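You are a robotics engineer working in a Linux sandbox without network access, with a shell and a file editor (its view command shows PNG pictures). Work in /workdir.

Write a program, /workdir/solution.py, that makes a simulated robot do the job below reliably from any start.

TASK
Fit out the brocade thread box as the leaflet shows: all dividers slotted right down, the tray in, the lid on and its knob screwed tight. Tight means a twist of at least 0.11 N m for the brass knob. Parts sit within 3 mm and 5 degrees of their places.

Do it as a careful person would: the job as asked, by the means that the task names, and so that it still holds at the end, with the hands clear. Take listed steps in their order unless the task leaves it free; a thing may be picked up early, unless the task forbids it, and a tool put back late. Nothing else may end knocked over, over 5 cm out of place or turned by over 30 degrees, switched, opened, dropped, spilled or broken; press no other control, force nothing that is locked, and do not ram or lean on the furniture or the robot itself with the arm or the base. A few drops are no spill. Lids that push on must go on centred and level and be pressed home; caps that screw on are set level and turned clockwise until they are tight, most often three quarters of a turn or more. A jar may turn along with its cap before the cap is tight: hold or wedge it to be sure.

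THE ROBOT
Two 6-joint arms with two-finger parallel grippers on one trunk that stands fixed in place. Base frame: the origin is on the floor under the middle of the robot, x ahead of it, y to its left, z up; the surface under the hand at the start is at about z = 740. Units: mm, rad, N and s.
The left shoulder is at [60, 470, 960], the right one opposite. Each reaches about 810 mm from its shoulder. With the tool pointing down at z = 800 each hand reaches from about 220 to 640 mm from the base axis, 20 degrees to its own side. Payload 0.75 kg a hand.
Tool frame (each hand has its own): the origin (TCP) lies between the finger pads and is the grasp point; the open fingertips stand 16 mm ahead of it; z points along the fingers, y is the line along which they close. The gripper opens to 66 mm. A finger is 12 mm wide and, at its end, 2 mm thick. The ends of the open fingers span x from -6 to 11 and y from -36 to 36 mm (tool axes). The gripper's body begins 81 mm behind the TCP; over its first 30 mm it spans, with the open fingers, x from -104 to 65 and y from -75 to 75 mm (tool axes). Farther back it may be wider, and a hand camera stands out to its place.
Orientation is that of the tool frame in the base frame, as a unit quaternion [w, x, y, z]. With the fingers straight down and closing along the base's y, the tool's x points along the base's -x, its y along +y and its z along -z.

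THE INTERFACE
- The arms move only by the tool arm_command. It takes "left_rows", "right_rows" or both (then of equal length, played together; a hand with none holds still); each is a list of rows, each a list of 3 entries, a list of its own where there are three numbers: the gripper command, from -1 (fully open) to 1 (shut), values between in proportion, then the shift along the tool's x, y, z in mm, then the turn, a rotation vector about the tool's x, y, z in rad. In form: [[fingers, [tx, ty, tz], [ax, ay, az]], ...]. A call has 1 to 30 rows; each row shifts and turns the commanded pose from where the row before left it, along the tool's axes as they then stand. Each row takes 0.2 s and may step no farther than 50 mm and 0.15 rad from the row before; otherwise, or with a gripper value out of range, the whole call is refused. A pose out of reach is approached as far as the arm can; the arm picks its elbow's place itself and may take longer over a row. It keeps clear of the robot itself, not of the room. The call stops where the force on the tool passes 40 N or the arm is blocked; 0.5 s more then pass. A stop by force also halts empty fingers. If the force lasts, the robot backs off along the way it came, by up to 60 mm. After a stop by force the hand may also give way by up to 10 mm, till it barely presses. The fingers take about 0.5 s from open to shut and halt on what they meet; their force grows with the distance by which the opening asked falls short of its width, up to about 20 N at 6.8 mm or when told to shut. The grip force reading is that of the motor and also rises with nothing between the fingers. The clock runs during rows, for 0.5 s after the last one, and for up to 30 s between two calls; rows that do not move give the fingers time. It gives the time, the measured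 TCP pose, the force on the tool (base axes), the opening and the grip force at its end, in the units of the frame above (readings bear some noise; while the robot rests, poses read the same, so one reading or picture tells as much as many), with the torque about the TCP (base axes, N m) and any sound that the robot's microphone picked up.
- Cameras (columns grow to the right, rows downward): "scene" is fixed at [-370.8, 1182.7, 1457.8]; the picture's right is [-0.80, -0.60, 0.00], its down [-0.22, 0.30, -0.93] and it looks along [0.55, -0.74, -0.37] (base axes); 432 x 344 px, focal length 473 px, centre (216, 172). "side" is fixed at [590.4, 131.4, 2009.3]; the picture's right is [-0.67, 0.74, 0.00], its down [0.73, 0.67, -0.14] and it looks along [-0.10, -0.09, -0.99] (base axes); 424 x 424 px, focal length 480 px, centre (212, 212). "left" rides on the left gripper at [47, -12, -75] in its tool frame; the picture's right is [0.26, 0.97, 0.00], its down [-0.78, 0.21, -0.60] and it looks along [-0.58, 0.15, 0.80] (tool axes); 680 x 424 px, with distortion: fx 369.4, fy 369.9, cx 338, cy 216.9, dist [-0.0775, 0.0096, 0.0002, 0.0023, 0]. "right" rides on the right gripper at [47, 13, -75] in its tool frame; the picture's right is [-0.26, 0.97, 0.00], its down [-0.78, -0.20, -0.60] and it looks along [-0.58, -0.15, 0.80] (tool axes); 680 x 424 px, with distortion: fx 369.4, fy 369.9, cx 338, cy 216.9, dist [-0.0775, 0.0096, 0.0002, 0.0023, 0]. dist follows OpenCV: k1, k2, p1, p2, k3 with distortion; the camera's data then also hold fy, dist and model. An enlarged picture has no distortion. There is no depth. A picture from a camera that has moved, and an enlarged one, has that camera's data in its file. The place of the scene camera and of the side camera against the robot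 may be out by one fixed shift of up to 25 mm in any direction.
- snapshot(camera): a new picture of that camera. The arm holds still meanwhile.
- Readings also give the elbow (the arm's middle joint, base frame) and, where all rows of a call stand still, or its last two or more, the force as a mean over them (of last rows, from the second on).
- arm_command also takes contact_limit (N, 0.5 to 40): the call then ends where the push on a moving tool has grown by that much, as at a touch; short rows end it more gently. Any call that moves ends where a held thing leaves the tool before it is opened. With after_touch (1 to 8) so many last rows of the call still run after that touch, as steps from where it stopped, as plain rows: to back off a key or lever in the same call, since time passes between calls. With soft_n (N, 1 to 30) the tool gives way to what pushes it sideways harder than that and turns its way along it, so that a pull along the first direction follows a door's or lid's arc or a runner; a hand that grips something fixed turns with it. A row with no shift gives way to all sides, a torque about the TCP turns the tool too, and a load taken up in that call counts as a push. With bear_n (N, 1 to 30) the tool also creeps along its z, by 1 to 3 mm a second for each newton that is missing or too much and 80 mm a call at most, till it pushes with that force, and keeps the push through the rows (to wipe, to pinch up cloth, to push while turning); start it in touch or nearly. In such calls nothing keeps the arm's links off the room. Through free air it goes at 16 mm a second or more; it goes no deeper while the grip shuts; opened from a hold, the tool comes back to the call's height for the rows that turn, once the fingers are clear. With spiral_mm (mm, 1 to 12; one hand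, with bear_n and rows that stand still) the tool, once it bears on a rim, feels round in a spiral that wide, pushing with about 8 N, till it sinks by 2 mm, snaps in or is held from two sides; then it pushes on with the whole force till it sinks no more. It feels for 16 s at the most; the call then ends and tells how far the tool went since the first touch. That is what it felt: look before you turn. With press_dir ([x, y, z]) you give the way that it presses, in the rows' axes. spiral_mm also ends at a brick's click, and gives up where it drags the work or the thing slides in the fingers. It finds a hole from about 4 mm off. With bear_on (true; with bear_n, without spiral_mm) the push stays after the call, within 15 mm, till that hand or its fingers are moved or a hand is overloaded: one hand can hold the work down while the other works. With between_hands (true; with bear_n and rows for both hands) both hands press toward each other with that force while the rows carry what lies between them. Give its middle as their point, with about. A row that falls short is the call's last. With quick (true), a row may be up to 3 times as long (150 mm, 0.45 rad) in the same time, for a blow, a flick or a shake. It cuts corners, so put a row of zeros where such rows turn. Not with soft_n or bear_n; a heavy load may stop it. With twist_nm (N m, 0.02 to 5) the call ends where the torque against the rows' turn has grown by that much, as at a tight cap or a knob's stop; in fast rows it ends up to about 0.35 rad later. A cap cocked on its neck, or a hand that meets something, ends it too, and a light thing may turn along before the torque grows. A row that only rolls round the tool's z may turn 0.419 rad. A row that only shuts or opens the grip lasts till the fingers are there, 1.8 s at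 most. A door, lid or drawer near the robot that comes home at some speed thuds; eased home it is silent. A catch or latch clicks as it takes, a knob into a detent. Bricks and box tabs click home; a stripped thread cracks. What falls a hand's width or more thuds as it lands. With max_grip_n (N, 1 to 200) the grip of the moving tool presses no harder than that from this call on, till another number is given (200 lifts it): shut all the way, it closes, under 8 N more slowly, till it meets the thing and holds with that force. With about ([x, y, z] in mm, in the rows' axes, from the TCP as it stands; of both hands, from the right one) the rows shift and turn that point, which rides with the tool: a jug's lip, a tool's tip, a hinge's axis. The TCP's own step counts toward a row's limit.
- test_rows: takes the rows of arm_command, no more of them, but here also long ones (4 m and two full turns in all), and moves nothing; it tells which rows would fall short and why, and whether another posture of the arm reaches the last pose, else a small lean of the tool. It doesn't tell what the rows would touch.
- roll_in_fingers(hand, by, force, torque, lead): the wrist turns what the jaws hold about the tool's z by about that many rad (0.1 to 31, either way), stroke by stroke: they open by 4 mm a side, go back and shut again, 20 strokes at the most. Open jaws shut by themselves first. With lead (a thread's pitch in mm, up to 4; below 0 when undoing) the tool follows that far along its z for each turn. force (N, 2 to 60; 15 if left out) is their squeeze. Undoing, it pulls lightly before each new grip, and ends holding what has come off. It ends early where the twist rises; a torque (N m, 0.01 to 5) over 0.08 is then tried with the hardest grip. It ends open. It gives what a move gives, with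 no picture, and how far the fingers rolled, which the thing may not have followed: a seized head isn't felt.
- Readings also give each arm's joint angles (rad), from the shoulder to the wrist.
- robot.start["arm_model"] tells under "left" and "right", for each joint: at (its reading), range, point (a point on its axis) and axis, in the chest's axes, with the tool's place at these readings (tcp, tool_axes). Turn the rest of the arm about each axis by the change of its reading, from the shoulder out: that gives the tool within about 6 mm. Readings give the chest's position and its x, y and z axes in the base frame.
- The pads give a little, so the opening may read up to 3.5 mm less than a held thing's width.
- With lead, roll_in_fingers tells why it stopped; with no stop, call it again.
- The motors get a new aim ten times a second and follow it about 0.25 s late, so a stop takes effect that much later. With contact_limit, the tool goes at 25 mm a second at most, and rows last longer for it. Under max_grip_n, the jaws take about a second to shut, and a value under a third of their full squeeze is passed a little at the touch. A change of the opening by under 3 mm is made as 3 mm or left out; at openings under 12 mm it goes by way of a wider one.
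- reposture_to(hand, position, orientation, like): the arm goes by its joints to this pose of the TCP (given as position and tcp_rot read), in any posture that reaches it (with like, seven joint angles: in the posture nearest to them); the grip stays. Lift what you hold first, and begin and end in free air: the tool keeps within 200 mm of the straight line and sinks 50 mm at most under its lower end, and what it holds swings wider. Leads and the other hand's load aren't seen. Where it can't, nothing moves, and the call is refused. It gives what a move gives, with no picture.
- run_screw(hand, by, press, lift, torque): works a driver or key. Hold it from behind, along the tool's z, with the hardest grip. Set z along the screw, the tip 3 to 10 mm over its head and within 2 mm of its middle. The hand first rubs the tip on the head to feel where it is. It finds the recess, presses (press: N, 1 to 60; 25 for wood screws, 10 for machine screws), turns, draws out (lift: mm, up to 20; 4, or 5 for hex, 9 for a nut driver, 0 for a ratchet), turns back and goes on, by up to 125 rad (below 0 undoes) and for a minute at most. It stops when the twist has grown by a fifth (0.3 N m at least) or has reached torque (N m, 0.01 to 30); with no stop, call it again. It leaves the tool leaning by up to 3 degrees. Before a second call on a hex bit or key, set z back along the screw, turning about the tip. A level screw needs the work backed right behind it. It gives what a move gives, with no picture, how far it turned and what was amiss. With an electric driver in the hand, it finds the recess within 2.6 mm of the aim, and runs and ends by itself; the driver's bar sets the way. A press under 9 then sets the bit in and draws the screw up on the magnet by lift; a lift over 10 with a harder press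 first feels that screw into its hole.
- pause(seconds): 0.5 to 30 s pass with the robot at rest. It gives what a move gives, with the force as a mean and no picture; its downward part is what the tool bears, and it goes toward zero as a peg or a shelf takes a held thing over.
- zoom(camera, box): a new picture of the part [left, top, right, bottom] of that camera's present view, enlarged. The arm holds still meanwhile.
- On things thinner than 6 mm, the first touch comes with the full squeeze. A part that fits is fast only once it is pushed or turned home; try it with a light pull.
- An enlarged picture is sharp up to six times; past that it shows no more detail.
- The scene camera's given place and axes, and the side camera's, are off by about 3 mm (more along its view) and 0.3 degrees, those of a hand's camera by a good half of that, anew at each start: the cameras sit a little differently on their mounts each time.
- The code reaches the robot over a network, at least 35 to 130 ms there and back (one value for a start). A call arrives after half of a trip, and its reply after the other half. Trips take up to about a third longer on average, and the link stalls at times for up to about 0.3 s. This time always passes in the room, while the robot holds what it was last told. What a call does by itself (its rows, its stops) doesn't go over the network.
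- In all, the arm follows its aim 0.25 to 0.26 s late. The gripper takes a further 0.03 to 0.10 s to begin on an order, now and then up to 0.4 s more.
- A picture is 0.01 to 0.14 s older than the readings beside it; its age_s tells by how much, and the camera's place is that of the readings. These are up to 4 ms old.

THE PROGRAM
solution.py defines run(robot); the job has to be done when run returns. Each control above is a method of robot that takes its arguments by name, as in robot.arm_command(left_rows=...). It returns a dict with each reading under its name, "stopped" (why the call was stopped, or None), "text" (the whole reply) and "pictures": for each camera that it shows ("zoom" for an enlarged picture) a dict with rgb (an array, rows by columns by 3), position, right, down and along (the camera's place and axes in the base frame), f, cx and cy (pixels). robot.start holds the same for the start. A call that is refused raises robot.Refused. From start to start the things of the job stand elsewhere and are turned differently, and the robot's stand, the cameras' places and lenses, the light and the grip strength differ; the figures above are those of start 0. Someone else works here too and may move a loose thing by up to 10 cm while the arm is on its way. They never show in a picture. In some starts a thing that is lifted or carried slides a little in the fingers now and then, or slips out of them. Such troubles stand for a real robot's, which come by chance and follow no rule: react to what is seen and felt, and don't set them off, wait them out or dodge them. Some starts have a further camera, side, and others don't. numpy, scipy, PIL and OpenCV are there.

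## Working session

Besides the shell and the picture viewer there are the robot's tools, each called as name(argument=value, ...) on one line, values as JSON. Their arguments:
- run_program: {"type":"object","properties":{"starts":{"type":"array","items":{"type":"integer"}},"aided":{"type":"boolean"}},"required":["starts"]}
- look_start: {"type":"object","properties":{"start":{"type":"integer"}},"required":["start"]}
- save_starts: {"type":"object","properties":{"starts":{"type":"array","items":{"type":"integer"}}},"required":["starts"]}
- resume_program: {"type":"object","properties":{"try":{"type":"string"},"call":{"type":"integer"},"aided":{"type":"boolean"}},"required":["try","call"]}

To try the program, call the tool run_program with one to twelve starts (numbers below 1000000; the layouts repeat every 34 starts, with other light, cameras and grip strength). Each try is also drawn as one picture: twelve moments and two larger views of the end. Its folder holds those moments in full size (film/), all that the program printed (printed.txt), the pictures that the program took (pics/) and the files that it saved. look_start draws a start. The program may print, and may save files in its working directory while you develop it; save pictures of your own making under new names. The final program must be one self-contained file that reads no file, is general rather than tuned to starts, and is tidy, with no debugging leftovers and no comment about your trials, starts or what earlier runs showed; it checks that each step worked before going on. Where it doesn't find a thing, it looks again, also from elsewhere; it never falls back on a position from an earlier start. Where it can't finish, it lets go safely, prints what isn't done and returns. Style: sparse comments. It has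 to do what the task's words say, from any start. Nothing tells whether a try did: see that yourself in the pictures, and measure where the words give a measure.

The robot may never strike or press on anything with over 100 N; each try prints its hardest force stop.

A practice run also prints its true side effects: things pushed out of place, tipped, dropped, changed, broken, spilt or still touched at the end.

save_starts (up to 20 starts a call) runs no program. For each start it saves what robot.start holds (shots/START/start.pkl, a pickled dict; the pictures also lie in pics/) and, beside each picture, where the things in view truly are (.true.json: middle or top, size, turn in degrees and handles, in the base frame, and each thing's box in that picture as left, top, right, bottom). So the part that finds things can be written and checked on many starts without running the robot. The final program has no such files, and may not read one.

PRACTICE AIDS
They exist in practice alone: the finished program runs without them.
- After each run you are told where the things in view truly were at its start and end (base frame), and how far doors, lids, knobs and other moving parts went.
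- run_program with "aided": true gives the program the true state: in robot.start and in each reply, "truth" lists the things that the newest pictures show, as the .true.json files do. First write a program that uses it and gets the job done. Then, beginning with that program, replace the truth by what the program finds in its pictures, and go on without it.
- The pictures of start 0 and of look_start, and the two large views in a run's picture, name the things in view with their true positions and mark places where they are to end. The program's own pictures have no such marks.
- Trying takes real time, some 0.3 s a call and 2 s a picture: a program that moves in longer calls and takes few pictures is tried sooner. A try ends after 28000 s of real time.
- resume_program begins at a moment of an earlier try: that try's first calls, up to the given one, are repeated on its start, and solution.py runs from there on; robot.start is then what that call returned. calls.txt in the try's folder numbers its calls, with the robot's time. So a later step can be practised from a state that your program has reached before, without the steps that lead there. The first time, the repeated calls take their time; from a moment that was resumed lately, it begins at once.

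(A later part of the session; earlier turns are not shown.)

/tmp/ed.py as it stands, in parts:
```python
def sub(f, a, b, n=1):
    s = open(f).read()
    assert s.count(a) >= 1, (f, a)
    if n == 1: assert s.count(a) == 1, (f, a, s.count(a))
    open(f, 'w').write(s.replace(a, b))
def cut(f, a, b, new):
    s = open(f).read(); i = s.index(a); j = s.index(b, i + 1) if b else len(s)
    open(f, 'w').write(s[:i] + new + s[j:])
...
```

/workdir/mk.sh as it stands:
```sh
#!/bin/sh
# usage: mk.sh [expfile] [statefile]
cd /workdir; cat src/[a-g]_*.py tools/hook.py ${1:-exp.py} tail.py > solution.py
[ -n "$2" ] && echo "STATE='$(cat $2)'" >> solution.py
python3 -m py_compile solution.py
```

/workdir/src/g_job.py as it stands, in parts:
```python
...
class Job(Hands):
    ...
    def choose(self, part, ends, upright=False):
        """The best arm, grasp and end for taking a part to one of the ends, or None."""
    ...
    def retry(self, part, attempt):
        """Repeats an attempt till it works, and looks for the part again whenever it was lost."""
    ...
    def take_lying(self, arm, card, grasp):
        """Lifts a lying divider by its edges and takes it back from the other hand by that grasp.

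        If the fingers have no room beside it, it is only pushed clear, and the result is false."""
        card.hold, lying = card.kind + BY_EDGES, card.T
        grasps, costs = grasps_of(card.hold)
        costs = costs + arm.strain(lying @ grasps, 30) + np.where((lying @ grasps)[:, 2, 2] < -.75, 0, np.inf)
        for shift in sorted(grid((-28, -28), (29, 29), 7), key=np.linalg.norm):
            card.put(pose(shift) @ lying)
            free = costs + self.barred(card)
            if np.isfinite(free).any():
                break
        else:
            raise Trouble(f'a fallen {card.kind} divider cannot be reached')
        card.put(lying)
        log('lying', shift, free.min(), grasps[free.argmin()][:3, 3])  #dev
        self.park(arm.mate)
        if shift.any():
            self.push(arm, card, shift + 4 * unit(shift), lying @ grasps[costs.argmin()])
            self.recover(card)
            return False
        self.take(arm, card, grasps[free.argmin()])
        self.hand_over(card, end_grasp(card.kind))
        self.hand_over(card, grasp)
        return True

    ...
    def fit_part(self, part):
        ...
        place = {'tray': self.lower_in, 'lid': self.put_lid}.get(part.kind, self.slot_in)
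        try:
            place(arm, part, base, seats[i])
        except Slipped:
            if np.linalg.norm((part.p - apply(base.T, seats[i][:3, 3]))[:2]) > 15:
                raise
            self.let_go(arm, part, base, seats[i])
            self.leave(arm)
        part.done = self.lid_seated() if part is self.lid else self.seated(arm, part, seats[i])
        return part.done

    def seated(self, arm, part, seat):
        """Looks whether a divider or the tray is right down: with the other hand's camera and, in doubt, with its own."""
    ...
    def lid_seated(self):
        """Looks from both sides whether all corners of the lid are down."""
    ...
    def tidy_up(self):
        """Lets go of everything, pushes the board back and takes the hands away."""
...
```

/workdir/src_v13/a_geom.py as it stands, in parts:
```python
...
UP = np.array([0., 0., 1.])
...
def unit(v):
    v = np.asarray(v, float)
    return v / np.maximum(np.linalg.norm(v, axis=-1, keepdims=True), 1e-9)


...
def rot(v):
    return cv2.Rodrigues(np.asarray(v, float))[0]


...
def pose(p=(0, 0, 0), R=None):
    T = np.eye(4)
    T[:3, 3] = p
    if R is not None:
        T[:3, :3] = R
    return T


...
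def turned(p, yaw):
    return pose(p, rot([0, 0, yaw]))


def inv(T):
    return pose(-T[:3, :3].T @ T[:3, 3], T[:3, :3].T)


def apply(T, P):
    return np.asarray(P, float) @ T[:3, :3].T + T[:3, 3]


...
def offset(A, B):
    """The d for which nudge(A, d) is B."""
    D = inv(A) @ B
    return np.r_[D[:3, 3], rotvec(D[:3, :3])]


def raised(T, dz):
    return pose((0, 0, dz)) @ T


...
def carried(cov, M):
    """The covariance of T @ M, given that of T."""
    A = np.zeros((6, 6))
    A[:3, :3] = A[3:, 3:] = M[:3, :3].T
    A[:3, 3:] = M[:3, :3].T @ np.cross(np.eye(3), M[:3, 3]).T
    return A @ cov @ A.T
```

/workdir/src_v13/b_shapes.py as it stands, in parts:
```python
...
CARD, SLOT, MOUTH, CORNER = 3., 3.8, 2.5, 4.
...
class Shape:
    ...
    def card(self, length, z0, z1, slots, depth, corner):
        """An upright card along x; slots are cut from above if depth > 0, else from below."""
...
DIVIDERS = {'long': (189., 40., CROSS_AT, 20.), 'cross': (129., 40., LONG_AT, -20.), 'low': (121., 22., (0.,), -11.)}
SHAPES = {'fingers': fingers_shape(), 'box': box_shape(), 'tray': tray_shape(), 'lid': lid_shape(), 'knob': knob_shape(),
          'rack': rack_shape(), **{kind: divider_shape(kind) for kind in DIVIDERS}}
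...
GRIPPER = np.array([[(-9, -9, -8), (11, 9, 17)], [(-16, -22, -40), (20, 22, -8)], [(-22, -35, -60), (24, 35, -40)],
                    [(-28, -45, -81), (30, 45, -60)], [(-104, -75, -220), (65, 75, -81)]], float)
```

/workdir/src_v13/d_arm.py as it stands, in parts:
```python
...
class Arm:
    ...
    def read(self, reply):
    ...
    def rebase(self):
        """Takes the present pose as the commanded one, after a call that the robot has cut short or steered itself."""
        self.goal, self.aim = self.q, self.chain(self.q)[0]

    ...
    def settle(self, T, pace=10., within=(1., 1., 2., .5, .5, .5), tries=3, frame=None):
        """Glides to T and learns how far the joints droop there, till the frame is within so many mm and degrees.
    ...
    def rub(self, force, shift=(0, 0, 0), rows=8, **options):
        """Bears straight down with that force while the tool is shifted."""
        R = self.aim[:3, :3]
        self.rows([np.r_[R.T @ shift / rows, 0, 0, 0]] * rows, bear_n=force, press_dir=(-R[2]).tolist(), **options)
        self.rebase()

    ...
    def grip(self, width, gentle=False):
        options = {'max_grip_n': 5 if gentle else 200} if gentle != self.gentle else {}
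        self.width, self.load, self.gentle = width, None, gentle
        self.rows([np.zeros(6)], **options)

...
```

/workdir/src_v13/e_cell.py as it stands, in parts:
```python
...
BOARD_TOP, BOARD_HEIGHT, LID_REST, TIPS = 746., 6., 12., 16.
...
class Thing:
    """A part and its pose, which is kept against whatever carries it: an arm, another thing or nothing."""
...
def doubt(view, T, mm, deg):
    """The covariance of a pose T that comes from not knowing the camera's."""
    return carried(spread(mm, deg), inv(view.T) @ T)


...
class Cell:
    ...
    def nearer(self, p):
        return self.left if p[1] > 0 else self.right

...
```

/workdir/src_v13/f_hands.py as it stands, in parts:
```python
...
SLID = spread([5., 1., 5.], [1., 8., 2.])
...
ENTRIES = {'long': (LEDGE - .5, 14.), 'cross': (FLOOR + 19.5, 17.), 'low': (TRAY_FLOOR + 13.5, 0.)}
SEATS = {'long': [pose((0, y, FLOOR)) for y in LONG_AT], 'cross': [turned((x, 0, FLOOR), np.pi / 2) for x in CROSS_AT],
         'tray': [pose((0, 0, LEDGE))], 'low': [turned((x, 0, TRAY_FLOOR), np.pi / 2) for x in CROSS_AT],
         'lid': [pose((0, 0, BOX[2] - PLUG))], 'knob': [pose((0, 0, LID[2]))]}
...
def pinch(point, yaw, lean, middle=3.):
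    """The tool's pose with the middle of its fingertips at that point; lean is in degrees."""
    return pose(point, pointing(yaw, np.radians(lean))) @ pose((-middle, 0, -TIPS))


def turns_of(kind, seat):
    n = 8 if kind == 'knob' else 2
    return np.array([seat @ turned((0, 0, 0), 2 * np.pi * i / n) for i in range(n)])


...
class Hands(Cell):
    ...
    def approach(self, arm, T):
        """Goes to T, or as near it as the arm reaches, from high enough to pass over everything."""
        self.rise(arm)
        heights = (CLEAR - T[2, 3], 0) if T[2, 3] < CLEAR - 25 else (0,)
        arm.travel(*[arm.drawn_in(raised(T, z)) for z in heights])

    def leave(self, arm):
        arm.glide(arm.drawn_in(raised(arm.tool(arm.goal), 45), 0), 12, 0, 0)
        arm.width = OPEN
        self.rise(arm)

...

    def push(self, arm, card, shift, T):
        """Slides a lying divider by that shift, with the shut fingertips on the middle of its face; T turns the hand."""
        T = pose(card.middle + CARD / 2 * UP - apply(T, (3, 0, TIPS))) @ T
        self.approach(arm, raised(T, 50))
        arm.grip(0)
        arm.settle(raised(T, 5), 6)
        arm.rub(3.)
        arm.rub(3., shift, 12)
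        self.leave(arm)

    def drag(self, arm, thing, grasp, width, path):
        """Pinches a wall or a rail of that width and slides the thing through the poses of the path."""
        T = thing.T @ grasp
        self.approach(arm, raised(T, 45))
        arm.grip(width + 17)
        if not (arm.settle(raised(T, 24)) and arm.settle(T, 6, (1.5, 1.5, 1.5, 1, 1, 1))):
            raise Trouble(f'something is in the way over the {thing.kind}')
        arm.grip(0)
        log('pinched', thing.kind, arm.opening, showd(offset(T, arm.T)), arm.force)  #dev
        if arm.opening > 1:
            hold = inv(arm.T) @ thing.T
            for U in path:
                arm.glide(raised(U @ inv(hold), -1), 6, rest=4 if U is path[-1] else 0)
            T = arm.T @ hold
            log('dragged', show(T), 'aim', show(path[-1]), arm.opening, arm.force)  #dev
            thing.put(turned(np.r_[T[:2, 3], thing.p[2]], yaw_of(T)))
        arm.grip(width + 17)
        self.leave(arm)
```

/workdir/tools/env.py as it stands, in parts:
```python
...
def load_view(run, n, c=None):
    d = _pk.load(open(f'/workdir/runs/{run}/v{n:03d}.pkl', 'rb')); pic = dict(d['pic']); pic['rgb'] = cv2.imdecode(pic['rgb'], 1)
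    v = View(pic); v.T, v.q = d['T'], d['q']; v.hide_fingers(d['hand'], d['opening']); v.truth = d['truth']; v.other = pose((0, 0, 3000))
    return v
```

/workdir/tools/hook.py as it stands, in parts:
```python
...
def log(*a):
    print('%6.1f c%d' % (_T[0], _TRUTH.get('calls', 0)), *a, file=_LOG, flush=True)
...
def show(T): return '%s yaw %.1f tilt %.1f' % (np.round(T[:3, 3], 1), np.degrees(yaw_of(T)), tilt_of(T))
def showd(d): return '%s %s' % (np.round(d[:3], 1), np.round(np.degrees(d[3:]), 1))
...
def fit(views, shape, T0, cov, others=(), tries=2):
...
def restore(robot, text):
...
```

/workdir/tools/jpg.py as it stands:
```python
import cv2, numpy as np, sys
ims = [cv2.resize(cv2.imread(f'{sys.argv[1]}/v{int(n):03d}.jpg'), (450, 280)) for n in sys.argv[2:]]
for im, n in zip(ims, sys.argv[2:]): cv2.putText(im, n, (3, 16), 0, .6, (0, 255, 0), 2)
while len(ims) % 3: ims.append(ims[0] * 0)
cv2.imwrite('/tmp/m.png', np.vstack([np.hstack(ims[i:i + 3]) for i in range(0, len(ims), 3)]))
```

```bash
cd /workdir && cat exp_fin.py; cat tools/ed.py; grep -n "def restore" -A28 tools/hook.py; grep -n "def checkpoint" -A14 tools/hook.py; ls runs/080_start189 | head -20; sed -n 205,218p runs/080_start189/calls.txt | cut -c1-150
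```

```text
def main(robot):
    c = restore(robot, STATE)
    for t in c.things: t.__dict__.setdefault('hold', t.kind)
    try: c.finish()
    except Trouble: log(_tb.format_exc()); print('trouble')
    c.tidy_up()
def sub(f, a, b, n=1):
    s = open(f).read()
    assert s.count(a) >= 1, (f, a)
    if n == 1: assert s.count(a) == 1, (f, a, s.count(a))
    open(f, 'w').write(s.replace(a, b))
def cut(f, a, b, new):
    s = open(f).read(); i = s.index(a); j = s.index(b, i + 1) if b else len(s)
    open(f, 'w').write(s[:i] + new + s[j:])
A, B, C, D, E, F, G = ['/workdir/src/' + n for n in ('a_geom.py', 'b_shapes.py', 'c_vision.py', 'd_arm.py', 'e_cell.py', 'f_hands.py', 'g_job.py')]
80:def restore(robot, text):
81-    import base64, zlib
82-    dump, n, v = _pk.loads(zlib.decompress(base64.b64decode(text)))
83-    _TRUTH['calls'] = n; _N[0] = v
84-    objs = [Arm.__new__(Arm), Arm.__new__(Arm)] + [Thing(d['kind']) for d in dump[2:-1]] + [Job(robot) if 0 else Job.__new__(Job)]
85-    def dec(v):
86-        if isinstance(v, list): return [dec(x) for x in v]
87-        if isinstance(v, tuple) and len(v) == 2 and isinstance(v[0], str):
88-            if v[0] == 'ref': return objs[v[1]]
89-            if v[0] == 'tuple': return tuple(dec(v[1]))
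90-            w = View.__new__(View); w.__dict__.update(v[1]); return w
91-        return v
92-    for o, d in zip(objs, dump): o.__dict__.update({k: dec(v) for k, v in d.items()})
93-    for o in objs[:2] + objs[-1:]: o.robot = robot
94-    return objs[-1]
95-def tell(c, arm, s):
96-    t = None
97-    if _TRUTH.get('now'):
98-        arm.look()
99-        t = {k: x for k, T, x in true_things()}
100-        t = (np.array(t['knob']['centre']) - t['lid']['centre'], t['knob']['tilt'], t['lid']['centre'], t['lid']['tilt']) if 'knob' in t and 'lid' in t else None
101-    log('KNOB', s, np.round(c.knob.p - apply(c.lid.T, LID[2] * UP), 1), 't%.1f' % tilt_of(c.knob.T), arm.force, arm.opening, 'true', t)
102-
103-def leans(c, s):
104-    if _TRUTH.get('now'):
105-        t = c.robot.snapshot(camera='scene').get('truth') or []
106-        log('LEANS', s, *[[a['tilt'] for a in sorted(t, key=lambda a: a['centre'][1]) if a['name'].startswith(k)] for k in ('low', 'cross', 'long', 'lift', 'brocade lid')])
107-def tilt_of(T): return np.degrees(np.arccos(np.clip(T[2, 2], -1, 1)))
108-def truly(c, part, s):
66:def checkpoint(c, name=''):
67-    import base64, zlib
68-    objs = c.arms + c.things + ([c.rest] if c.rest else [])
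69-    def enc(v):
70-        if isinstance(v, (Thing, Arm)): return ('ref', [i for i, o in enumerate(objs) if o is v][0])
71-        if isinstance(v, list): return [enc(x) for x in v]
72-        if isinstance(v, tuple): return ('tuple', [enc(x) for x in v])
73-        if isinstance(v, View): return ('view', {k: x for k, x in v.__dict__.items() if k in ('h', 'w', 'f', 'c', 'dist', 'T')})
74-        return v
75-    dump = [{k: enc(v) for k, v in o.__dict__.items() if k not in ('robot', 'shape')} for o in objs + [c]]
76-    n = _TRUTH.get('calls', 0)
77-    open('state%04d.b64' % n, 'w').write(base64.b64encode(zlib.compress(_pk.dumps((dump, n, _N[0])))).decode())
78-    log('CHECKPOINT', n, name)
79-    if name in ('lid', 'knob', 'end'): leans(c, name)
80-def restore(robot, text):
calls.txt
film
film.png
joints.pkl
log.txt
pics
printed.txt
solution.py
state0096.b64
state0170.b64
v001.jpg
v001.pkl
v002.jpg
v002.pkl
v003.jpg
v003.pkl
v004.jpg
v004.pkl
v005.jpg
v005.pkl
205 402.5 s arm_command
206 403.7 s arm_command
207 404.9 s pause
208 404.9 s zoom
209 408.3 s arm_command
210 411.3 s arm_command
211 412.4 s pause
212 412.5 s snapshot
213 413.7 s pause
214 413.7 s zoom
215 417.4 s arm_command
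216 417.5 s snapshot
```

```bash
cd /workdir && python3 - <<'E'
import sys; sys.path.insert(0,'tools')
from ed import *
cut(F, "    def push(self", "    def drag(", '''    def push(self, arm, point, T, force, shift=(0, 0, 0)):
        """Bears down on a point with the shut fingertips and slides it by that shift; T turns the hand."""
        T = pose(point - apply(T, (3, 0, TIPS))) @ T
        self.approach(arm, raised(T, 50))
        arm.grip(0)
        arm.settle(raised(T, 5), 6)
        arm.rub(force)
        arm.rub(force, shift, 12)
        log('pushed', showd(offset(T, arm.T)), arm.force)  #dev
        self.leave(arm)

''')
sub(G, "self.push(arm, card, shift + 4 * unit(shift), lying @ grasps[costs.argmin()])",
       "self.push(arm, card.middle + CARD / 2 * UP, lying @ grasps[costs.argmin()], 3., shift + 4 * unit(shift))")
sub(G, """        part.done = self.lid_seated() if part is self.lid else self.seated(arm, part, seats[i])
        return part.done
""", """        if part is self.lid:
            return self.lid_seated()
        part.done = self.seated(arm, part, seats[i]) or part.kind in DIVIDERS and self.press_home(arm, part, seats[i], grasp)
        return part.done

    def press_home(self, arm, card, seat, grasp):
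        \"\"\"Presses on the middle of a divider that has stuck in its slots; true once it is right down.\"\"\"
        for force in (3., 6., 9.):
            if card.rel[2, 3] > ENTRIES[card.kind][0] - 1 or card.rel[2, 2] < .95:
                break
            T = card.carrier.T @ raised(seat, card.rel[2, 3] - seat[2, 3])
            self.push(arm, apply(T, DIVIDERS[card.kind][1] * UP), T @ grasp, force)
            if self.seated(arm, card, seat):
                return True
        return False
""")
E
sed -i 's/c\.finish()/c.fit_all()/' exp_*.py
cat > exp_jam.py <<'E'
def main(robot):
    c = restore(robot, STATE)
    part = c.parts[0]
    free = SEATS['long']
    watcher = c.nearer(part.p).mate.shoulder
    seats = turns_of('long', max(free, key=lambda s: np.linalg.norm(apply(c.box.T, s[:3, 3]) - watcher)))
    arm, grasp, i = c.choose(part, c.box.T @ seats)
    for a in c.arms:
        a.read(robot.start); a.rebase()
    part.carrier, part.rel, part.resting = c.box, seats[i], False
    ok = c.seated(arm, part, seats[i])
    print('seated', ok)
    part.done = ok or c.press_home(arm, part, seats[i], grasp)
    print('pressed', part.done)
    c.parts = c.parts[:3]
    for p in c.parts:
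        if not p.done: c.retry(p, lambda: c.fit_part(p))
    # press on a seated cross too
    p = c.parts[2]
    arm, grasp, i = c.choose(Thing('cross', p.origin), np.array([p.T]))
    seat = p.rel
    p.rel = raised(seat, 6)
    print('cross', c.press_home(arm, p, seat, grasp))
    c.tidy_up()
E
cat tail.py; ./mk.sh exp_jam.py runs/080_start189/state0170.b64
```

```text
def run(robot):
    try: main(Spy(robot))
    except Exception as e:
        log(_tb.format_exc()); print('EXC',repr(e))
```

resume_program(try="080_start189", call=214, aided=true)

```text
start 189: the program ran to its end; ended at 678 s after 140 calls; force stops 0; side effects: none; picture: runs/081_start189/film.png
truly, at the start (base frame, mm): low divider middle [365.0, 300.0, 757.0], turned -90.0 degrees; cross divider middle [405.0, 300.0, 766.0], turned -90.0 degrees; low divider middle [445.0, 300.0, 757.0], turned -90.0 degrees; cross divider middle [485.0, 300.0, 766.0], turned -90.0 degrees; long divider middle [525.0, 300.0, 766.0], turned -90.0 degrees; low divider middle [565.0, 300.0, 757.0], turned -90.0 degrees; cross divider middle [605.0, 300.0, 766.0], turned -90.0 degrees; long divider middle [645.0, 300.0, 766.0], turned -90.0 degrees; lift-out tray middle [402.0, -247.0, 759.0], turned -11.0 degrees; brocade lid middle [595.0, -220.0, 768.0], turned -92.0 degrees; brass knob middle [363.0, -25.0, 755.0], turned -70.0 degrees; brocade thread box middle [525.0, 40.0, 785.0], turned -90.0 degrees; cartonnage board middle [505.0, 40.0, 749.0], turned -90.0 degrees
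truly, at the end (base frame, mm): low divider middle [364.0, 300.0, 757.0], turned -90.0 degrees; cross divider middle [404.0, 300.0, 766.0], turned -90.0 degrees; low divider middle [444.0, 300.0, 757.0], turned -90.0 degrees; cross divider middle [484.0, 300.0, 766.0], turned -90.0 degrees; long divider middle [367.0, 41.0, 770.0], turned -123.0 degrees; low divider middle [564.0, 300.0, 757.0], turned -90.0 degrees; cross divider middle [411.0, 69.0, 770.0], turned -33.0 degrees; long divider middle [403.0, 18.0, 770.0], turned -123.0 degrees; lift-out tray middle [402.0, -247.0, 759.0], turned -10.0 degrees; brocade lid middle [595.0, -220.0, 768.0], turned -92.0 degrees; brass knob middle [579.0, 398.0, 755.0], turned -33.0 degrees
seated False
pressed True
cross True
```

```bash
cd /workdir && grep -v settle runs/081_start189/log.txt | cut -c1-190
```

```text
   0.0 c170 ===== long left cost 36.9 lean 24
 414.9 c172   fit v046 box 0.00/0/0 [388.7  24.6 744.5] yaw 67.5 tilt 0.0 step [0. 0. 0.] [0. 0. 0.] true [388.0, 19.0] 746.0 -113.0 0
 414.9 c172   fit v046 box 0.00/0/0 [388.7  24.6 744.5] yaw 67.5 tilt 0.0 step [0. 0. 0.] [0. 0. 0.] true [388.0, 19.0] 746.0 -113.0 0
 414.9 c172   fit v046 long 0.00/0/0 [408.5  16.4 748.5] yaw 67.5 tilt 0.0 step [0. 0. 0.] [0. 0. 0.] true [408.0, 11.0] 757.0 -113.0 2
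 414.9 c172 SEATED? long False [0. 0. 0.] [0. 0. 0.]
 418.7 c177   fit v048 box 0.85/282/293 [388.3  24.2 744.5] yaw 67.3 tilt 0.1 step [-0.5  0.2  0. ] [ 0.   0.  -0.2] true [388.0, 19.0] 746.0 -113.0 0
 418.7 c177   fit v048 long 0.87/158/160 [410.4  14.9 755.8] yaw 66.5 tilt 1.0 step [-0.  -2.5  7.3] [-0.5 -0.9 -0.9] true [408.0, 11.0] 757.0 -113.0 2
 418.7 c177 SEATED? long True [-0.67 -3.88  5.85] [ 0.02 -0.67  8.78]
 438.0 c184 pushed [ 4.3  5.4 12.6] [-1.4 -0.7  0.9] [0.9 1.3 4.4]
 442.1 c188   fit v049 box 0.00/0/0 [388.3  24.2 744.5] yaw 67.3 tilt 0.1 step [0. 0. 0.] [0. 0. 0.] true [384.0, 23.0] 746.0 -111.0 0
 442.1 c188   fit v049 box 0.00/0/0 [388.3  24.2 744.5] yaw 67.3 tilt 0.1 step [0. 0. 0.] [0. 0. 0.] true [384.0, 23.0] 746.0 -111.0 0
 442.1 c188   fit v049 long 0.00/0/0 [408.1  15.9 748.5] yaw 67.3 tilt 0.1 step [0. 0. 0.] [0. 0. 0.] true [404.0, 15.0] 750.0 -111.0 0
 442.1 c188 SEATED? long False [0. 0. 0.] [0. 0. 0.]
 447.6 c193   fit v051 box 0.85/241/253 [383.8  27.2 744.6] yaw 69.0 tilt 0.1 step [1.1 5.3 0.1] [-0.1  0.   1.6] true [384.0, 23.0] 746.0 -111.0 0
 447.6 c193   fit v051 long 0.86/120/124 [405.5  20.  747.9] yaw 69.1 tilt 0.5 step [ 1.1 -1.3 -0.8] [-0.4 -0.3  0.2] true [404.0, 15.0] 750.0 -111.0 0
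 447.6 c193 SEATED? long True [ 0.84 -1.58 -1.26] [ 1.06 -0.67 -0.28]
 447.6 c193 ===== long left cost 7.8 lean 9
 457.8 c198   fit v052 long 0.80/198/208 [522.8 305.2 744.2] yaw 90.3 tilt 0.2 step [ 0.3  2.1 -0.3] [-0.2  0.  -0.1] true [525.0, 300.0] 746.0 -90.0 0
 462.4 c201   fit v053 long 0.62/103/120 [523.  305.8 744.3] yaw 90.3 tilt 0.2 step [ 0.4 -0.5 -0.2] [-0.2 -0.  -0. ] true [525.0, 300.0] 746.0 -90.0 0
 475.6 c206 at grasp [-0.2 -0.3  0.7] [ 0.  -0.1  0.2]
 476.6 c207 shut 2.2 [ 2.  -1.2  2. ]
 479.1 c208 lift 2.2 [ 0.3 -0.6  1.3] [ 0.1 -0.1  0.1] [-1.4  0.7 -0.6]
 488.6 c213   fit v054 box 0.92/309/315 [383.3  26.8 744.2] yaw 69.1 tilt 0.2 step [-0.6  0.4 -0.4] [0.1 0.1 0.1] true [383.0, 23.0] 746.0 -111.0 0
 488.6 c213   fit v054 long 0.58/89/120 [362.4  34.  828.4] yaw 84.0 tilt 2.3 step [-1.4  2.5 -5. ] [-1.1  2.2  1. ] true [365.0, 31.0] 818.0 -97.0 4
 488.6 c213   fit v054 long 0.58/96/124 [364.7  33.7 824. ] yaw 83.0 tilt 3.9 step [-1.4  0.3 -9.3] [-0.7  4.   0. ] true [365.0, 31.0] 818.0 -97.0 4
 488.6 c213 hover [-1.   0.7 80.2] [-1.5  1.7 15. ] [-0.9  0.9 -1.3] 2.2
 503.2 c219   fit v055 box 0.95/174/175 [386.2  29.  744.5] yaw 63.5 tilt 0.2 step [ 3.  -2.   0.4] [-0.  -0.  -5.5] true [386.0, 24.0] 746.0 -117.0 0
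 503.2 c219   fit v055 long 0.58/61/79 [366.8  35.2 795.7] yaw 70.4 tilt 0.7 step [-1.  -1.8  0.2] [0.1 0.8 0.5] true [368.0, 32.0] 790.0 -110.0 2
 503.2 c219   fit v055 long 0.57/64/81 [365.7  34.4 798.3] yaw 70.7 tilt 0.2 step [-2.1 -1.1  2.8] [ 0.1 -0.1  0.8] true [368.0, 32.0] 790.0 -110.0 2
 503.2 c219 square seen [-3.2 -1.3 47.1] [-0.   0.5  6.9] [0.1 0.2 0.1] 2.2
 512.2 c222 in [-1.4 -1.5 46.2] [-0.4  0.4  0.2] [-1.4  0.8 10.7] 2.2
 514.0 c224 feel 2.6 [-0.2 -2.  12.3] [-0.5  0.2 -0.1]
 523.3 c229 feel 1.9 [ 0.1  0.5 -1.2] [ 0.1 -0.  -0.2]
 535.4 c235 feel 1.9 [-0.8 -0.3 -0.9] [-0.   0.1 -0.1]
 536.5 c237   fit v056 box 0.95/152/153 [386.5  28.7 744.5] yaw 58.6 tilt 0.2 step [-0.2 -0.3  0. ] [ 0.  -0.  -4.9] true [386.0, 24.0] 746.0 -122.0 0
 536.5 c237   fit v056 long 0.40/52/102 [365.8  29.2 782.7] yaw 62.0 tilt 11.0 step [-8.9 -1.4 -6.5] [  0.7 -11.1  -1.4] true [369.0, 35.0] 791.0 -118.0 1
 536.5 c237   fit v056 long 0.40/52/102 [365.8  29.2 782.7] yaw 62.0 tilt 11.0 step [-8.9 -1.4 -6.5] [  0.7 -11.1  -1.4] true [369.0, 35.0] 791.0 -118.0 1
 536.5 c237 held again [-1.6 -1.4 40.5] [-0.   0.   4.9] [ 1.3 -0.8  0.2] 1.9
 542.8 c239 in [-0.4 -0.3 40.6] [-0.1  0.  -0.3] [ 0.7 -0.7 -0.8] 1.9
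 544.7 c241 feel 1.9 [-0.4 -0.4 -0.7] [-0.1  0.  -0. ]
 551.5 c245 feel 1.9 [-0.5 -0.2  0.2] [-0.1  0.3 -0. ]
 558.1 c249 feel 1.9 [ 0.2  0.3 -0.5] [ 0.1 -0.   0.1]
 559.3 c251   fit v057 box 0.95/151/154 [386.   30.4 744.6] yaw 58.2 tilt 0.2 step [1.2 1.3 0. ] [ 0.  -0.  -0.4] true [386.0, 26.0] 746.0 -122.0 0
 559.3 c251   fit v057 long 0.69/62/72 [368.7  39.9 788.8] yaw 57.2 tilt 3.1 step [ 0.1 -0.7 -0.4] [-0.5 -3.2 -1.4] true [369.0, 37.0] 784.0 -123.0 2
 559.3 c251 held again [-1.2 -1.7 40.2] [-0.5 -3.2 -1. ] [ 0.  -1.4 -0.6] 1.9
 572.9 c256 in [-0.2  2.  37.9] [ 0.3 -0.1 -0.4] [ 1.2 -1.9  0.5] 1.9
 574.8 c258 feel 0.0 [-0.2 -0.  -3. ] [ 0.3 -0.1 -0.4]
 578.7 c262   fit v058 box 0.88/321/334 [384.4  33.4 744.5] yaw 57.4 tilt 0.2 step [ 1.7  3.  -0.1] [ 0.  -0.  -0.8] true [384.0, 29.0] 746.0 -123.0 0
 578.7 c262   fit v058 long 0.82/177/180 [366.3  44.9 748.7] yaw 57.4 tilt 0.1 step [-0.  -0.   0.1] [-0.2 -0.  -0. ] true [366.0, 40.0] 750.0 -123.0 0
 578.7 c262 SEATED? long True [-0.02 -0.09  0.09] [-0.01  0.14  0.15]
 578.7 c262 ===== cross left cost 6.2 lean 12
 584.0 c265   fit v059 cross 0.76/152/156 [602.5 305.8 743.9] yaw 90.4 tilt 0.1 step [ 0.2  2.4 -0.5] [-0.1 -0.  -0. ] true [604.0, 300.0] 746.0 -90.0 0
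 588.5 c268   fit v060 cross 0.65/75/85 [602.  306.3 744.4] yaw 90.3 tilt 0.0 step [ 0.3  0.1 -0. ] [-0.  -0.  -0.1] true [604.0, 300.0] 746.0 -90.0 0
 606.7 c275 at grasp [-0.3  0.2  1.6] [-0.1 -0.1 -0.1]
 607.7 c276 shut 1.9 [ 1.3 -1.3  0.1]
 610.3 c277 lift 1.9 [ 1.  -0.5  0.5] [ 0.2  0.3 -0. ] [ 1.7 -0.1  0. ]
 619.4 c282   fit v061 box 0.90/271/277 [384.3  33.8 744.6] yaw 57.5 tilt 0.1 step [0.3 0.3 0.1] [-0.1 -0.1  0.1] true [384.0, 29.0] 746.0 -123.0 0
 619.4 c282   fit v061 cross 0.75/127/135 [410.5  72.6 836. ] yaw 130.6 tilt 0.4 step [-0.5 -0.7 -0.6] [-0.2  0.5  0.1] true [410.0, 67.0] 837.0 -50.0 0
 619.4 c282 hover [-1.1  0.2 87.3] [ -0.1   0.4 -16.9] [-1.7  2.5 -1.8] 1.9
 634.0 c288   fit v062 box 0.91/239/245 [384.9  33.4 744.5] yaw 57.2 tilt 0.1 step [-0.  -0.7 -0.1] [-0.   0.1 -0.2] true [385.0, 29.0] 746.0 -123.0 0
 634.0 c288   fit v062 cross 0.74/118/127 [410.7  72.5 794.7] yaw 147.6 tilt 0.3 step [0.  0.2 0.2] [-0. -0. -0.] true [411.0, 68.0] 796.0 -32.0 0
 634.0 c288 square seen [-0.4  0.2 46.3] [0.1 0.3 0.4] [ 0.1 -1.7 -0.8] 1.9
 642.8 c291 in [ 0.7 -0.4 18.6] [-0.1 -0.1 -0. ] [-0.6  0.5 -0.6] 1.9
 650.4 c295 feel 0.0 [-1.2 -1.  -0.6] [-0.2  0.1  0.1]
 654.3 c299   fit v063 box 0.91/348/350 [385.3  34.4 744.5] yaw 57.1 tilt 0.1 step [ 1.1  0.3 -0. ] [-0.  -0.  -0.2] true [385.0, 30.0] 746.0 -123.0 0
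 654.3 c299   fit v063 cross 0.82/135/141 [410.8  73.7 748.8] yaw 147.1 tilt 0.2 step [-0.   0.1  0.4] [-0.3  0.1  0. ] true [411.0, 69.0] 750.0 -33.0 1
 654.3 c299 SEATED? cross True [-0.04  0.07  0.3 ] [0.   0.36 0.45]
 654.3 c299 ===== cross left cost 5.8 lean 9
 666.6 c304 pushed [-4.  -1.3  4.7] [ 0.3 -1.2  0.2] [ 1.8 -1.1  3.6]
 670.8 c308   fit v064 box 0.92/348/350 [385.4  34.5 744.5] yaw 57.0 tilt 0.1 step [ 0.1 -0.1 -0. ] [-0. -0. -0.] true [385.0, 30.0] 746.0 -123.0 0
 670.8 c308   fit v064 cross 0.80/136/141 [410.9  73.7 748.8] yaw 147.1 tilt 0.6 step [0.  0.2 0.3] [-0.7 -0.   0. ] true [411.0, 69.0] 750.0 -33.0 0
 670.8 c308 SEATED? cross True [-0.01  0.17  0.28] [0.02 0.71 0.39]
```

```bash
cd /workdir && cat tools/env.py; python3 tools/jpg.py runs/081_start189 54 55 56 57; grep -n "def measure" -B2 -A32 tools/hook.py | head -70; grep -h " hover " runs/0[5-8]*/log.txt | grep -v "^$" | wc -l; for f in runs/0[4-8]*/log.txt; do grep -B2 " hover " $f | grep "fit v.* \(long\|cross\|low\|tray\|lid\) " | awk -v f=$f '{split($6,a,"/"); if (a[1]<0.62) print f, $0}' ; done | cut -c1-200 | tail -50
```

```text
import os, glob
os.makedirs('/tmp/envrun', exist_ok=True); os.chdir('/tmp/envrun')
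exec(''.join(open(f).read() for f in sorted(glob.glob('/workdir/src/[a-g]_*.py'))) + open('/workdir/tools/hook.py').read())
def states(run, name):
    ns = [int(l.split()[-2]) for l in open(f'/workdir/runs/{run}/log.txt') if 'CHECKPOINT' in l and l.split()[-1] == name]
    return [restore(None, open(f'/workdir/runs/{run}/state{n:04d}.b64').read()) for n in ns]
def load_view(run, n, c=None):
    d = _pk.load(open(f'/workdir/runs/{run}/v{n:03d}.pkl', 'rb')); pic = dict(d['pic']); pic['rgb'] = cv2.imdecode(pic['rgb'], 1)
    v = View(pic); v.T, v.q = d['T'], d['q']; v.hide_fingers(d['hand'], d['opening']); v.truth = d['truth']; v.other = pose((0, 0, 3000))
    return v
319
runs/080_start191/log.txt  454.8 c239   fit v055 long 0.60/79/109 [346.   14.8 832.7] yaw 88.2 tilt 0.8 step [-0.2 -0.8 -0.2] [-0.3  0.   0. ] true [348.0, 16.0] 833.0 -92.0 1
runs/080_start191/log.txt  454.8 c239   fit v055 long 0.60/78/109 [346.   14.8 832.5] yaw 88.1 tilt 0.7 step [-0.2 -0.8 -0.3] [-0.3  0.1 -0. ] true [348.0, 16.0] 833.0 -92.0 1
runs/080_start191/log.txt  653.5 c341   fit v070 cross 0.59/81/106 [353.5 -36.9 829.3] yaw 146.9 tilt 0.3 step [-0.8  0.  -0.3] [ 0.  -0.   0.1] true [355.0, -36.0] 831.0 -33.0 0
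runs/080_start191/log.txt  653.5 c341   fit v070 cross 0.58/80/106 [353.5 -36.9 829.3] yaw 147.0 tilt 0.3 step [-0.8 -0.  -0.3] [ 0.  -0.1  0.2] true [355.0, -36.0] 831.0 -33.0 0
runs/080_start191/log.txt  730.2 c380   fit v076 tray 0.51/204/334 [369.7   3.4 856.8] yaw 73.4 tilt 1.0 step [-1.1 -1.2  0.4] [-0.2 -0.2 -0.3] true [371.0, 6.0] 857.0 -106.0 1
runs/080_start191/log.txt  730.2 c380   fit v076 tray 0.51/206/334 [369.7   3.3 856.8] yaw 73.4 tilt 1.0 step [-1.1 -1.3  0.3] [-0.2 -0.1 -0.3] true [371.0, 6.0] 857.0 -106.0 1
runs/080_start191/log.txt  817.2 c420   fit v082 tray 0.45/140/268 [363.4   7.9 788.6] yaw 74.0 tilt 0.1 step [0.  0.6 0.1] [-0.1  0.   0.1] true [365.0, 9.0] 790.0 -106.0 0
runs/080_start191/log.txt  887.6 c457   fit v086 tray 0.40/127/271 [364.7   7.5 788.3] yaw 73.7 tilt 0.3 step [0.  0.1 0. ] [-0.1  0.   0. ] true [367.0, 9.0] 790.0 -106.0 0
runs/080_start191/log.txt  961.1 c495   fit v090 tray 0.35/64/157 [364.7   8.1 788.5] yaw 73.7 tilt 0.2 step [-0.  -0.1  0. ] [-0.  -0.  -0.1] true [366.0, 9.0] 790.0 -106.0 0
runs/080_start192/log.txt  852.2 c444   fit v094 tray 0.52/209/339 [376.8  -0.2 857.6] yaw 73.4 tilt 1.4 step [-1.1 -1.6  0.6] [-1. -0.  0.] true [369.0, 7.0] 857.0 74.0 1
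runs/080_start192/log.txt  852.2 c444   fit v094 tray 0.52/209/339 [376.9  -0.2 857.6] yaw 73.4 tilt 1.5 step [-1.1 -1.7  0.6] [-1. -0.  0.] true [369.0, 7.0] 857.0 74.0 1
runs/080_start192/log.txt  938.9 c484   fit v100 tray 0.43/146/307 [369.4   4.7 788.6] yaw 74.2 tilt 0.1 step [ 0.1 -0.2  0.2] [-0.1  0.   0. ] true [363.0, 10.0] 790.0 75.0 0
runs/080_start192/log.txt 1001.7 c518   fit v104 tray 0.38/131/304 [370.4   5.7 788.4] yaw 73.9 tilt 0.1 step [ 0.8 -0.2  0.4] [-0.  -0.1 -0.1] true [364.0, 12.0] 790.0 75.0 0
runs/080_start192/log.txt 1070.8 c554   fit v108 tray 0.34/52/137 [371.7   5.6 788.3] yaw 73.9 tilt 0.1 step [ 0.1 -0.2 -0.1] [ 0. -0. -0.] true [365.0, 12.0] 790.0 75.0 0
runs/080_start193/log.txt  438.2 c225   fit v053 long 0.61/77/100 [322.6  14.2 834.3] yaw 78.9 tilt 2.4 step [-0.4 -0.   0.1] [-0.3  2.4  0.2] true [323.0, 13.0] 832.0 -101.0 2
runs/080_start193/log.txt  759.2 c383   fit v076 tray 0.57/248/379 [340.2  -3.8 852.6] yaw -114.7 tilt 0.9 step [-0.5  0.8 -6.8] [ 0.1  0.1 -0. ] true [340.0, -5.0] 852.0 65.0 1
runs/080_start193/log.txt  759.2 c383   fit v076 tray 0.58/250/380 [340.5  -4.  852.4] yaw -114.8 tilt 1.0 step [-0.4  1.1 -7.1] [ 0.1  0.1 -0.1] true [340.0, -5.0] 852.0 65.0 1
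runs/080_start193/log.txt  862.5 c429   fit v082 tray 0.48/196/336 [335.5  -2.4 789. ] yaw -114.6 tilt 0.0 step [-0.   0.3 -0. ] [-0.   0.   0.1] true [335.0, -4.0] 790.0 66.0 0
runs/080_start193/log.txt  936.3 c467   fit v086 tray 0.54/198/290 [335.8  -3.  789. ] yaw -114.7 tilt 0.2 step [-0.1 -0.   0. ] [-0.  0. -0.] true [335.0, -4.0] 790.0 66.0 0
runs/080_start193/log.txt 1013.0 c506   fit v090 tray 0.51/93/151 [336.8  -3.5 788.9] yaw -114.9 tilt 0.2 step [-0.   0.1 -0.1] [ 0.1 -0.  -0.1] true [336.0, -5.0] 790.0 65.0 0
runs/080_start194/log.txt  506.5 c248   fit v055 long 0.58/70/102 [335.    8.  831.7] yaw 82.4 tilt 0.2 step [-0.7 -0.7 -0.7] [-0.4 -0.2  0.1] true [335.0, 7.0] 832.0 -98.0 0
runs/080_start194/log.txt  506.5 c248   fit v055 long 0.59/71/103 [335.    7.7 831.5] yaw 82.3 tilt 0.3 step [-0.9 -0.8 -0.9] [-0.4  0.1 -0.1] true [335.0, 7.0] 832.0 -98.0 0
runs/080_start194/log.txt  742.1 c363   fit v072 cross 0.58/94/118 [339.4 -44.7 832.9] yaw 141.0 tilt 0.5 step [-2.  -0.6 -1.4] [-0.3 -0.1  0. ] true [338.0, -46.0] 834.0 -39.0 0
runs/080_start194/log.txt  742.1 c363   fit v072 cross 0.58/93/118 [339.5 -44.6 832.7] yaw 141.1 tilt 0.5 step [-2.  -0.7 -1.6] [-0.2 -0.2  0. ] true [338.0, -46.0] 834.0 -39.0 0
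runs/080_start194/log.txt  820.6 c402   fit v078 tray 0.56/222/343 [359.4  -4.3 858.3] yaw 66.8 tilt 1.0 step [-0.3 -0.7 -1.4] [-0.2  0.2 -0.2] true [359.0, -5.0] 858.0 -113.0 1
runs/080_start194/log.txt  820.6 c402   fit v078 tray 0.56/224/343 [359.5  -4.4 858.2] yaw 66.8 tilt 1.1 step [-0.4 -0.9 -1.6] [-0.2  0.2 -0.3] true [359.0, -5.0] 858.0 -113.0 1
runs/080_start194/log.txt  915.9 c444   fit v084 tray 0.41/146/315 [349.   -2.3 788.8] yaw 68.1 tilt 0.1 step [0.4 0.4 0.3] [-0.1 -0.   0. ] true [349.0, -3.0] 790.0 -112.0 0
runs/080_start194/log.txt  981.2 c478   fit v088 tray 0.54/178/283 [350.2  -2.7 788.6] yaw 68.1 tilt 0.2 step [ 0.1 -0.1 -0.2] [-0. -0. -0.] true [350.0, -5.0] 790.0 -112.0 0
runs/080_start194/log.txt 1051.9 c514   fit v092 tray 0.49/77/132 [352.8  -2.4 788.3] yaw 67.8 tilt 0.1 step [-0.1 -0.3 -0.2] [-0.  -0.  -0.1] true [352.0, -4.0] 790.0 -112.0 0
runs/080_start195/log.txt  765.7 c377   fit v077 cross 0.59/77/92 [404.    2.6 836.8] yaw -17.0 tilt 0.3 step [0.  0.6 0.3] [ 0.2 -0.1  0.1] true [408.0, -1.0] 838.0 163.0 0
runs/080_start195/log.txt  765.7 c377   fit v077 cross 0.59/77/92 [404.    2.6 836.9] yaw -17.0 tilt 0.3 step [-0.   0.5  0.4] [ 0.2 -0.   0.1] true [408.0, -1.0] 838.0 163.0 0
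runs/080_start195/log.txt  857.6 c422   fit v083 tray 0.54/223/353 [410.2  47.2 854. ] yaw 90.2 tilt 0.6 step [ 0.5 -1.6 -5.6] [-0.3 -0.2  0.2] true [413.0, 44.0] 855.0 -90.0 1
runs/080_start195/log.txt  857.6 c422   fit v083 tray 0.54/221/353 [410.5  46.9 853.6] yaw 90.1 tilt 0.7 step [ 0.2 -1.9 -5.9] [-0.4 -0.1  0.2] true [413.0, 44.0] 855.0 -90.0 1
runs/080_start195/log.txt  965.4 c476   fit v093 tray 0.44/147/290 [403.1  44.6 787.4] yaw 90.1 tilt 0.1 step [-0.3 -0.   0. ] [-0.1 -0.   0.1] true [406.0, 42.0] 790.0 -90.0 0
runs/080_start195/log.txt 1040.7 c514   fit v097 tray 0.49/147/266 [404.   44.8 788. ] yaw 90.0 tilt 0.0 step [-0.1  0.1 -0. ] [-0.1 -0.   0. ] true [407.0, 42.0] 790.0 -90.0 0
runs/080_start195/log.txt 1129.4 c557   fit v101 tray 0.45/75/144 [405.2  44.7 787.8] yaw 89.8 tilt 0.1 step [ 0.1 -0.3  0. ] [ 0.  -0.  -0.2] true [408.0, 41.0] 790.0 -90.0 0
runs/080_start196/log.txt  491.4 c249   fit v055 long 0.57/69/101 [356.   45.4 829.3] yaw 84.3 tilt 1.1 step [-1.  -1.1 -0.2] [-1.   0.5  0.1] true [362.0, 51.0] 832.0 -95.0 1
runs/080_start196/log.txt  491.4 c249   fit v055 long 0.56/69/101 [355.8  44.5 829.5] yaw 84.0 tilt 1.2 step [-1.8 -1.   0. ] [-1.   0.9 -0.2] true [362.0, 51.0] 832.0 -95.0 1
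runs/080_start196/log.txt  782.1 c394   fit v076 tray 0.55/212/347 [380.1  35.2 857. ] yaw 70.1 tilt 1.3 step [ 0.  -1.3 -0.7] [-0.2 -0.   0.1] true [386.0, 41.0] 858.0 -109.0 1
runs/080_start196/log.txt  782.1 c394   fit v076 tray 0.54/210/347 [380.2  35.2 856.9] yaw 70.1 tilt 1.3 step [-0.  -1.4 -0.8] [-0.2 -0.   0.1] true [386.0, 41.0] 858.0 -109.0 1
runs/080_start196/log.txt  874.5 c436   fit v082 tray 0.41/138/307 [371.4  38.3 786.9] yaw 70.7 tilt 0.1 step [0.2 0.1 0.1] [-0.1  0.   0.1] true [378.0, 43.0] 790.0 -109.0 0
runs/080_start196/log.txt  940.3 c471   fit v086 tray 0.45/150/270 [372.7  38.  786.4] yaw 70.6 tilt 0.2 step [ 0.3 -0.  -0.1] [ 0. -0.  0.] true [378.0, 43.0] 790.0 -109.0 0
runs/080_start196/log.txt 1011.3 c507   fit v090 tray 0.54/79/129 [374.3  37.7 786.9] yaw 70.3 tilt 0.1 step [ 0.  -0.1 -0. ] [-0.  -0.  -0.1] true [380.0, 43.0] 790.0 -109.0 0
runs/080_start197/log.txt  659.9 c344   fit v074 tray 0.56/238/364 [359.7  16.1 861.3] yaw 65.2 tilt 1.6 step [-0.7 -1.2  1.1] [-0.3 -0.  -0.1] true [356.0, 16.0] 861.0 -114.0 1
runs/080_start197/log.txt  659.9 c344   fit v074 tray 0.57/240/364 [359.6  16.1 861.3] yaw 65.2 tilt 1.6 step [-0.7 -1.2  1.2] [-0.3 -0.  -0.1] true [356.0, 16.0] 861.0 -114.0 1
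runs/080_start197/log.txt  825.7 c413   fit v084 tray 0.40/142/324 [343.1  17.8 788.4] yaw 66.6 tilt 0.2 step [0.8 0.8 0.4] [-0.  -0.1  0.1] true [341.0, 17.0] 790.0 -113.0 0
runs/080_start197/log.txt  890.8 c448   fit v088 tray 0.51/178/304 [345.   17.7 788.7] yaw 66.5 tilt 0.1 step [0.3 0.1 0.1] [ 0. -0.  0.] true [342.0, 16.0] 790.0 -113.0 0
runs/080_start197/log.txt  961.2 c485   fit v092 tray 0.46/90/168 [345.8  17.6 788.8] yaw 66.5 tilt 0.2 step [0.1 0.3 0. ] [0.  0.  0.1] true [343.0, 17.0] 790.0 -113.0 0
runs/081_start189/log.txt  488.6 c213   fit v054 long 0.58/89/120 [362.4  34.  828.4] yaw 84.0 tilt 2.3 step [-1.4  2.5 -5. ] [-1.1  2.2  1. ] true [365.0, 31.0] 818.0 -97.0 4
runs/081_start189/log.txt  488.6 c213   fit v054 long 0.58/96/124 [364.7  33.7 824. ] yaw 83.0 tilt 3.9 step [-1.4  0.3 -9.3] [-0.7  4.   0. ] true [365.0, 31.0] 818.0 -97.0 4
```

View /tmp/m.png

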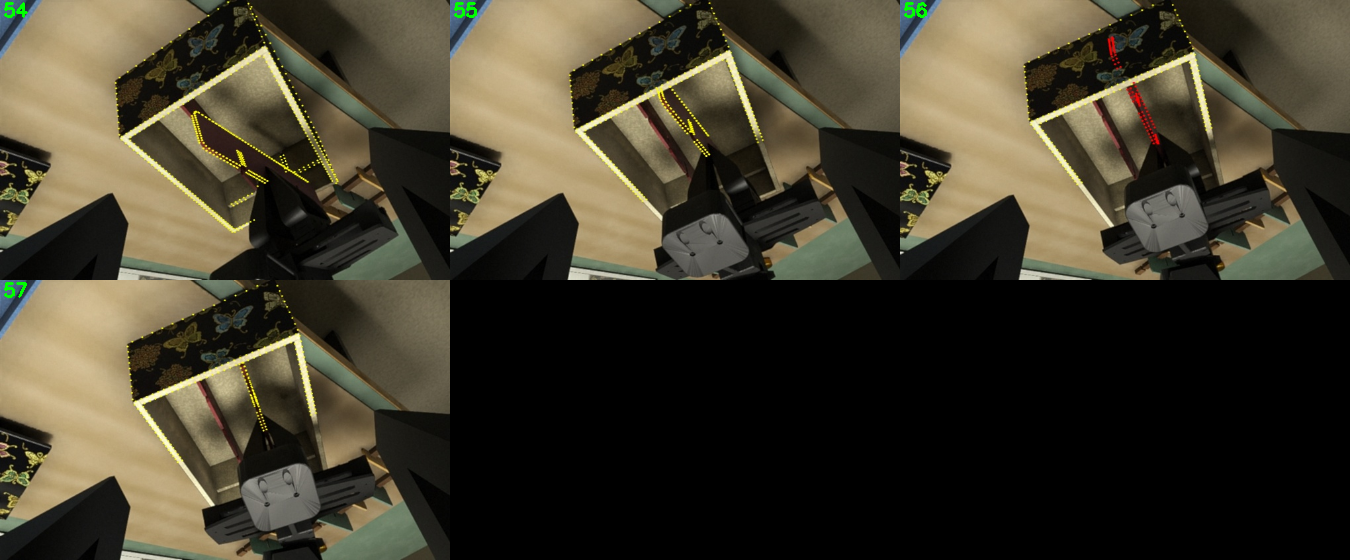

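```bash
cd /workdir && grep -n "_measure\|Cell.measure\|def _m" -A3 tools/hook.py | head -30; cat > /tmp/sl.py <<'E'
exec(open('/workdir/tools/env.py').read())
v = load_view('081_start189', 54)
d = _pk.load(open('/workdir/runs/081_start189/v054.pkl', 'rb')); print(d.keys())
box = turned((383.3, 26.8, 744.2), np.radians(69.1))
T0 = turned((364.9, 35.2, 833.4), np.radians(83.1))
# hand: lean 9 along the card
for sgn in (0, np.pi):
  g = pinch(rot([0,0,sgn]) @ [15*np.tan(.157), 0, 10+6*np.sin(.157)], sgn, 9)
  H = T0 @ g
  print(sgn, H[:3,2])
  pads = pose((0,0,-10)) @ inv(g)
  for dz in (0, 6, 10, 14, 18):
    T = raised(T0, -dz)
    f = fit([v], SHAPES['long'], T, carried(SLID, pads) + doubt(v, T, .3, .1), [(SHAPES['box'].blocks, box), (GRIPPER, H)], 4)
    print(dz, '%.2f %d %d' % (f.score, f.count, f.shown), show(f.T))
E
python3 /tmp/sl.py
```

```text
dict_keys(['pic', 'T', 'q', 'hand', 'opening', 'truth'])
0 [ 0.02  0.16 -0.99]
0 0.60 90 114 [364.5  34.2 824.5] yaw 83.3 tilt 3.5
6 0.60 90 114 [364.9  34.5 823.6] yaw 83.2 tilt 3.6
10 0.60 89 114 [365.3  34.6 823. ] yaw 83.1 tilt 3.8
14 0.60 87 114 [365.6  34.8 822.4] yaw 83.1 tilt 3.9
18 0.60 87 116 [365.9  35.1 821.8] yaw 83.1 tilt 4.0
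3.141592653589793 [-0.02 -0.16 -0.99]
0 0.58 96 125 [364.5  33.9 824.3] yaw 83.2 tilt 3.7
6 0.57 93 125 [365.   34.  823.4] yaw 83.0 tilt 4.0
10 0.57 92 125 [365.3  34.3 822.8] yaw 83.0 tilt 4.1
14 0.57 92 126 [365.6  34.5 822.3] yaw 83.0 tilt 4.1
18 0.58 93 126 [365.9  34.9 821.8] yaw 83.0 tilt 4.1
```

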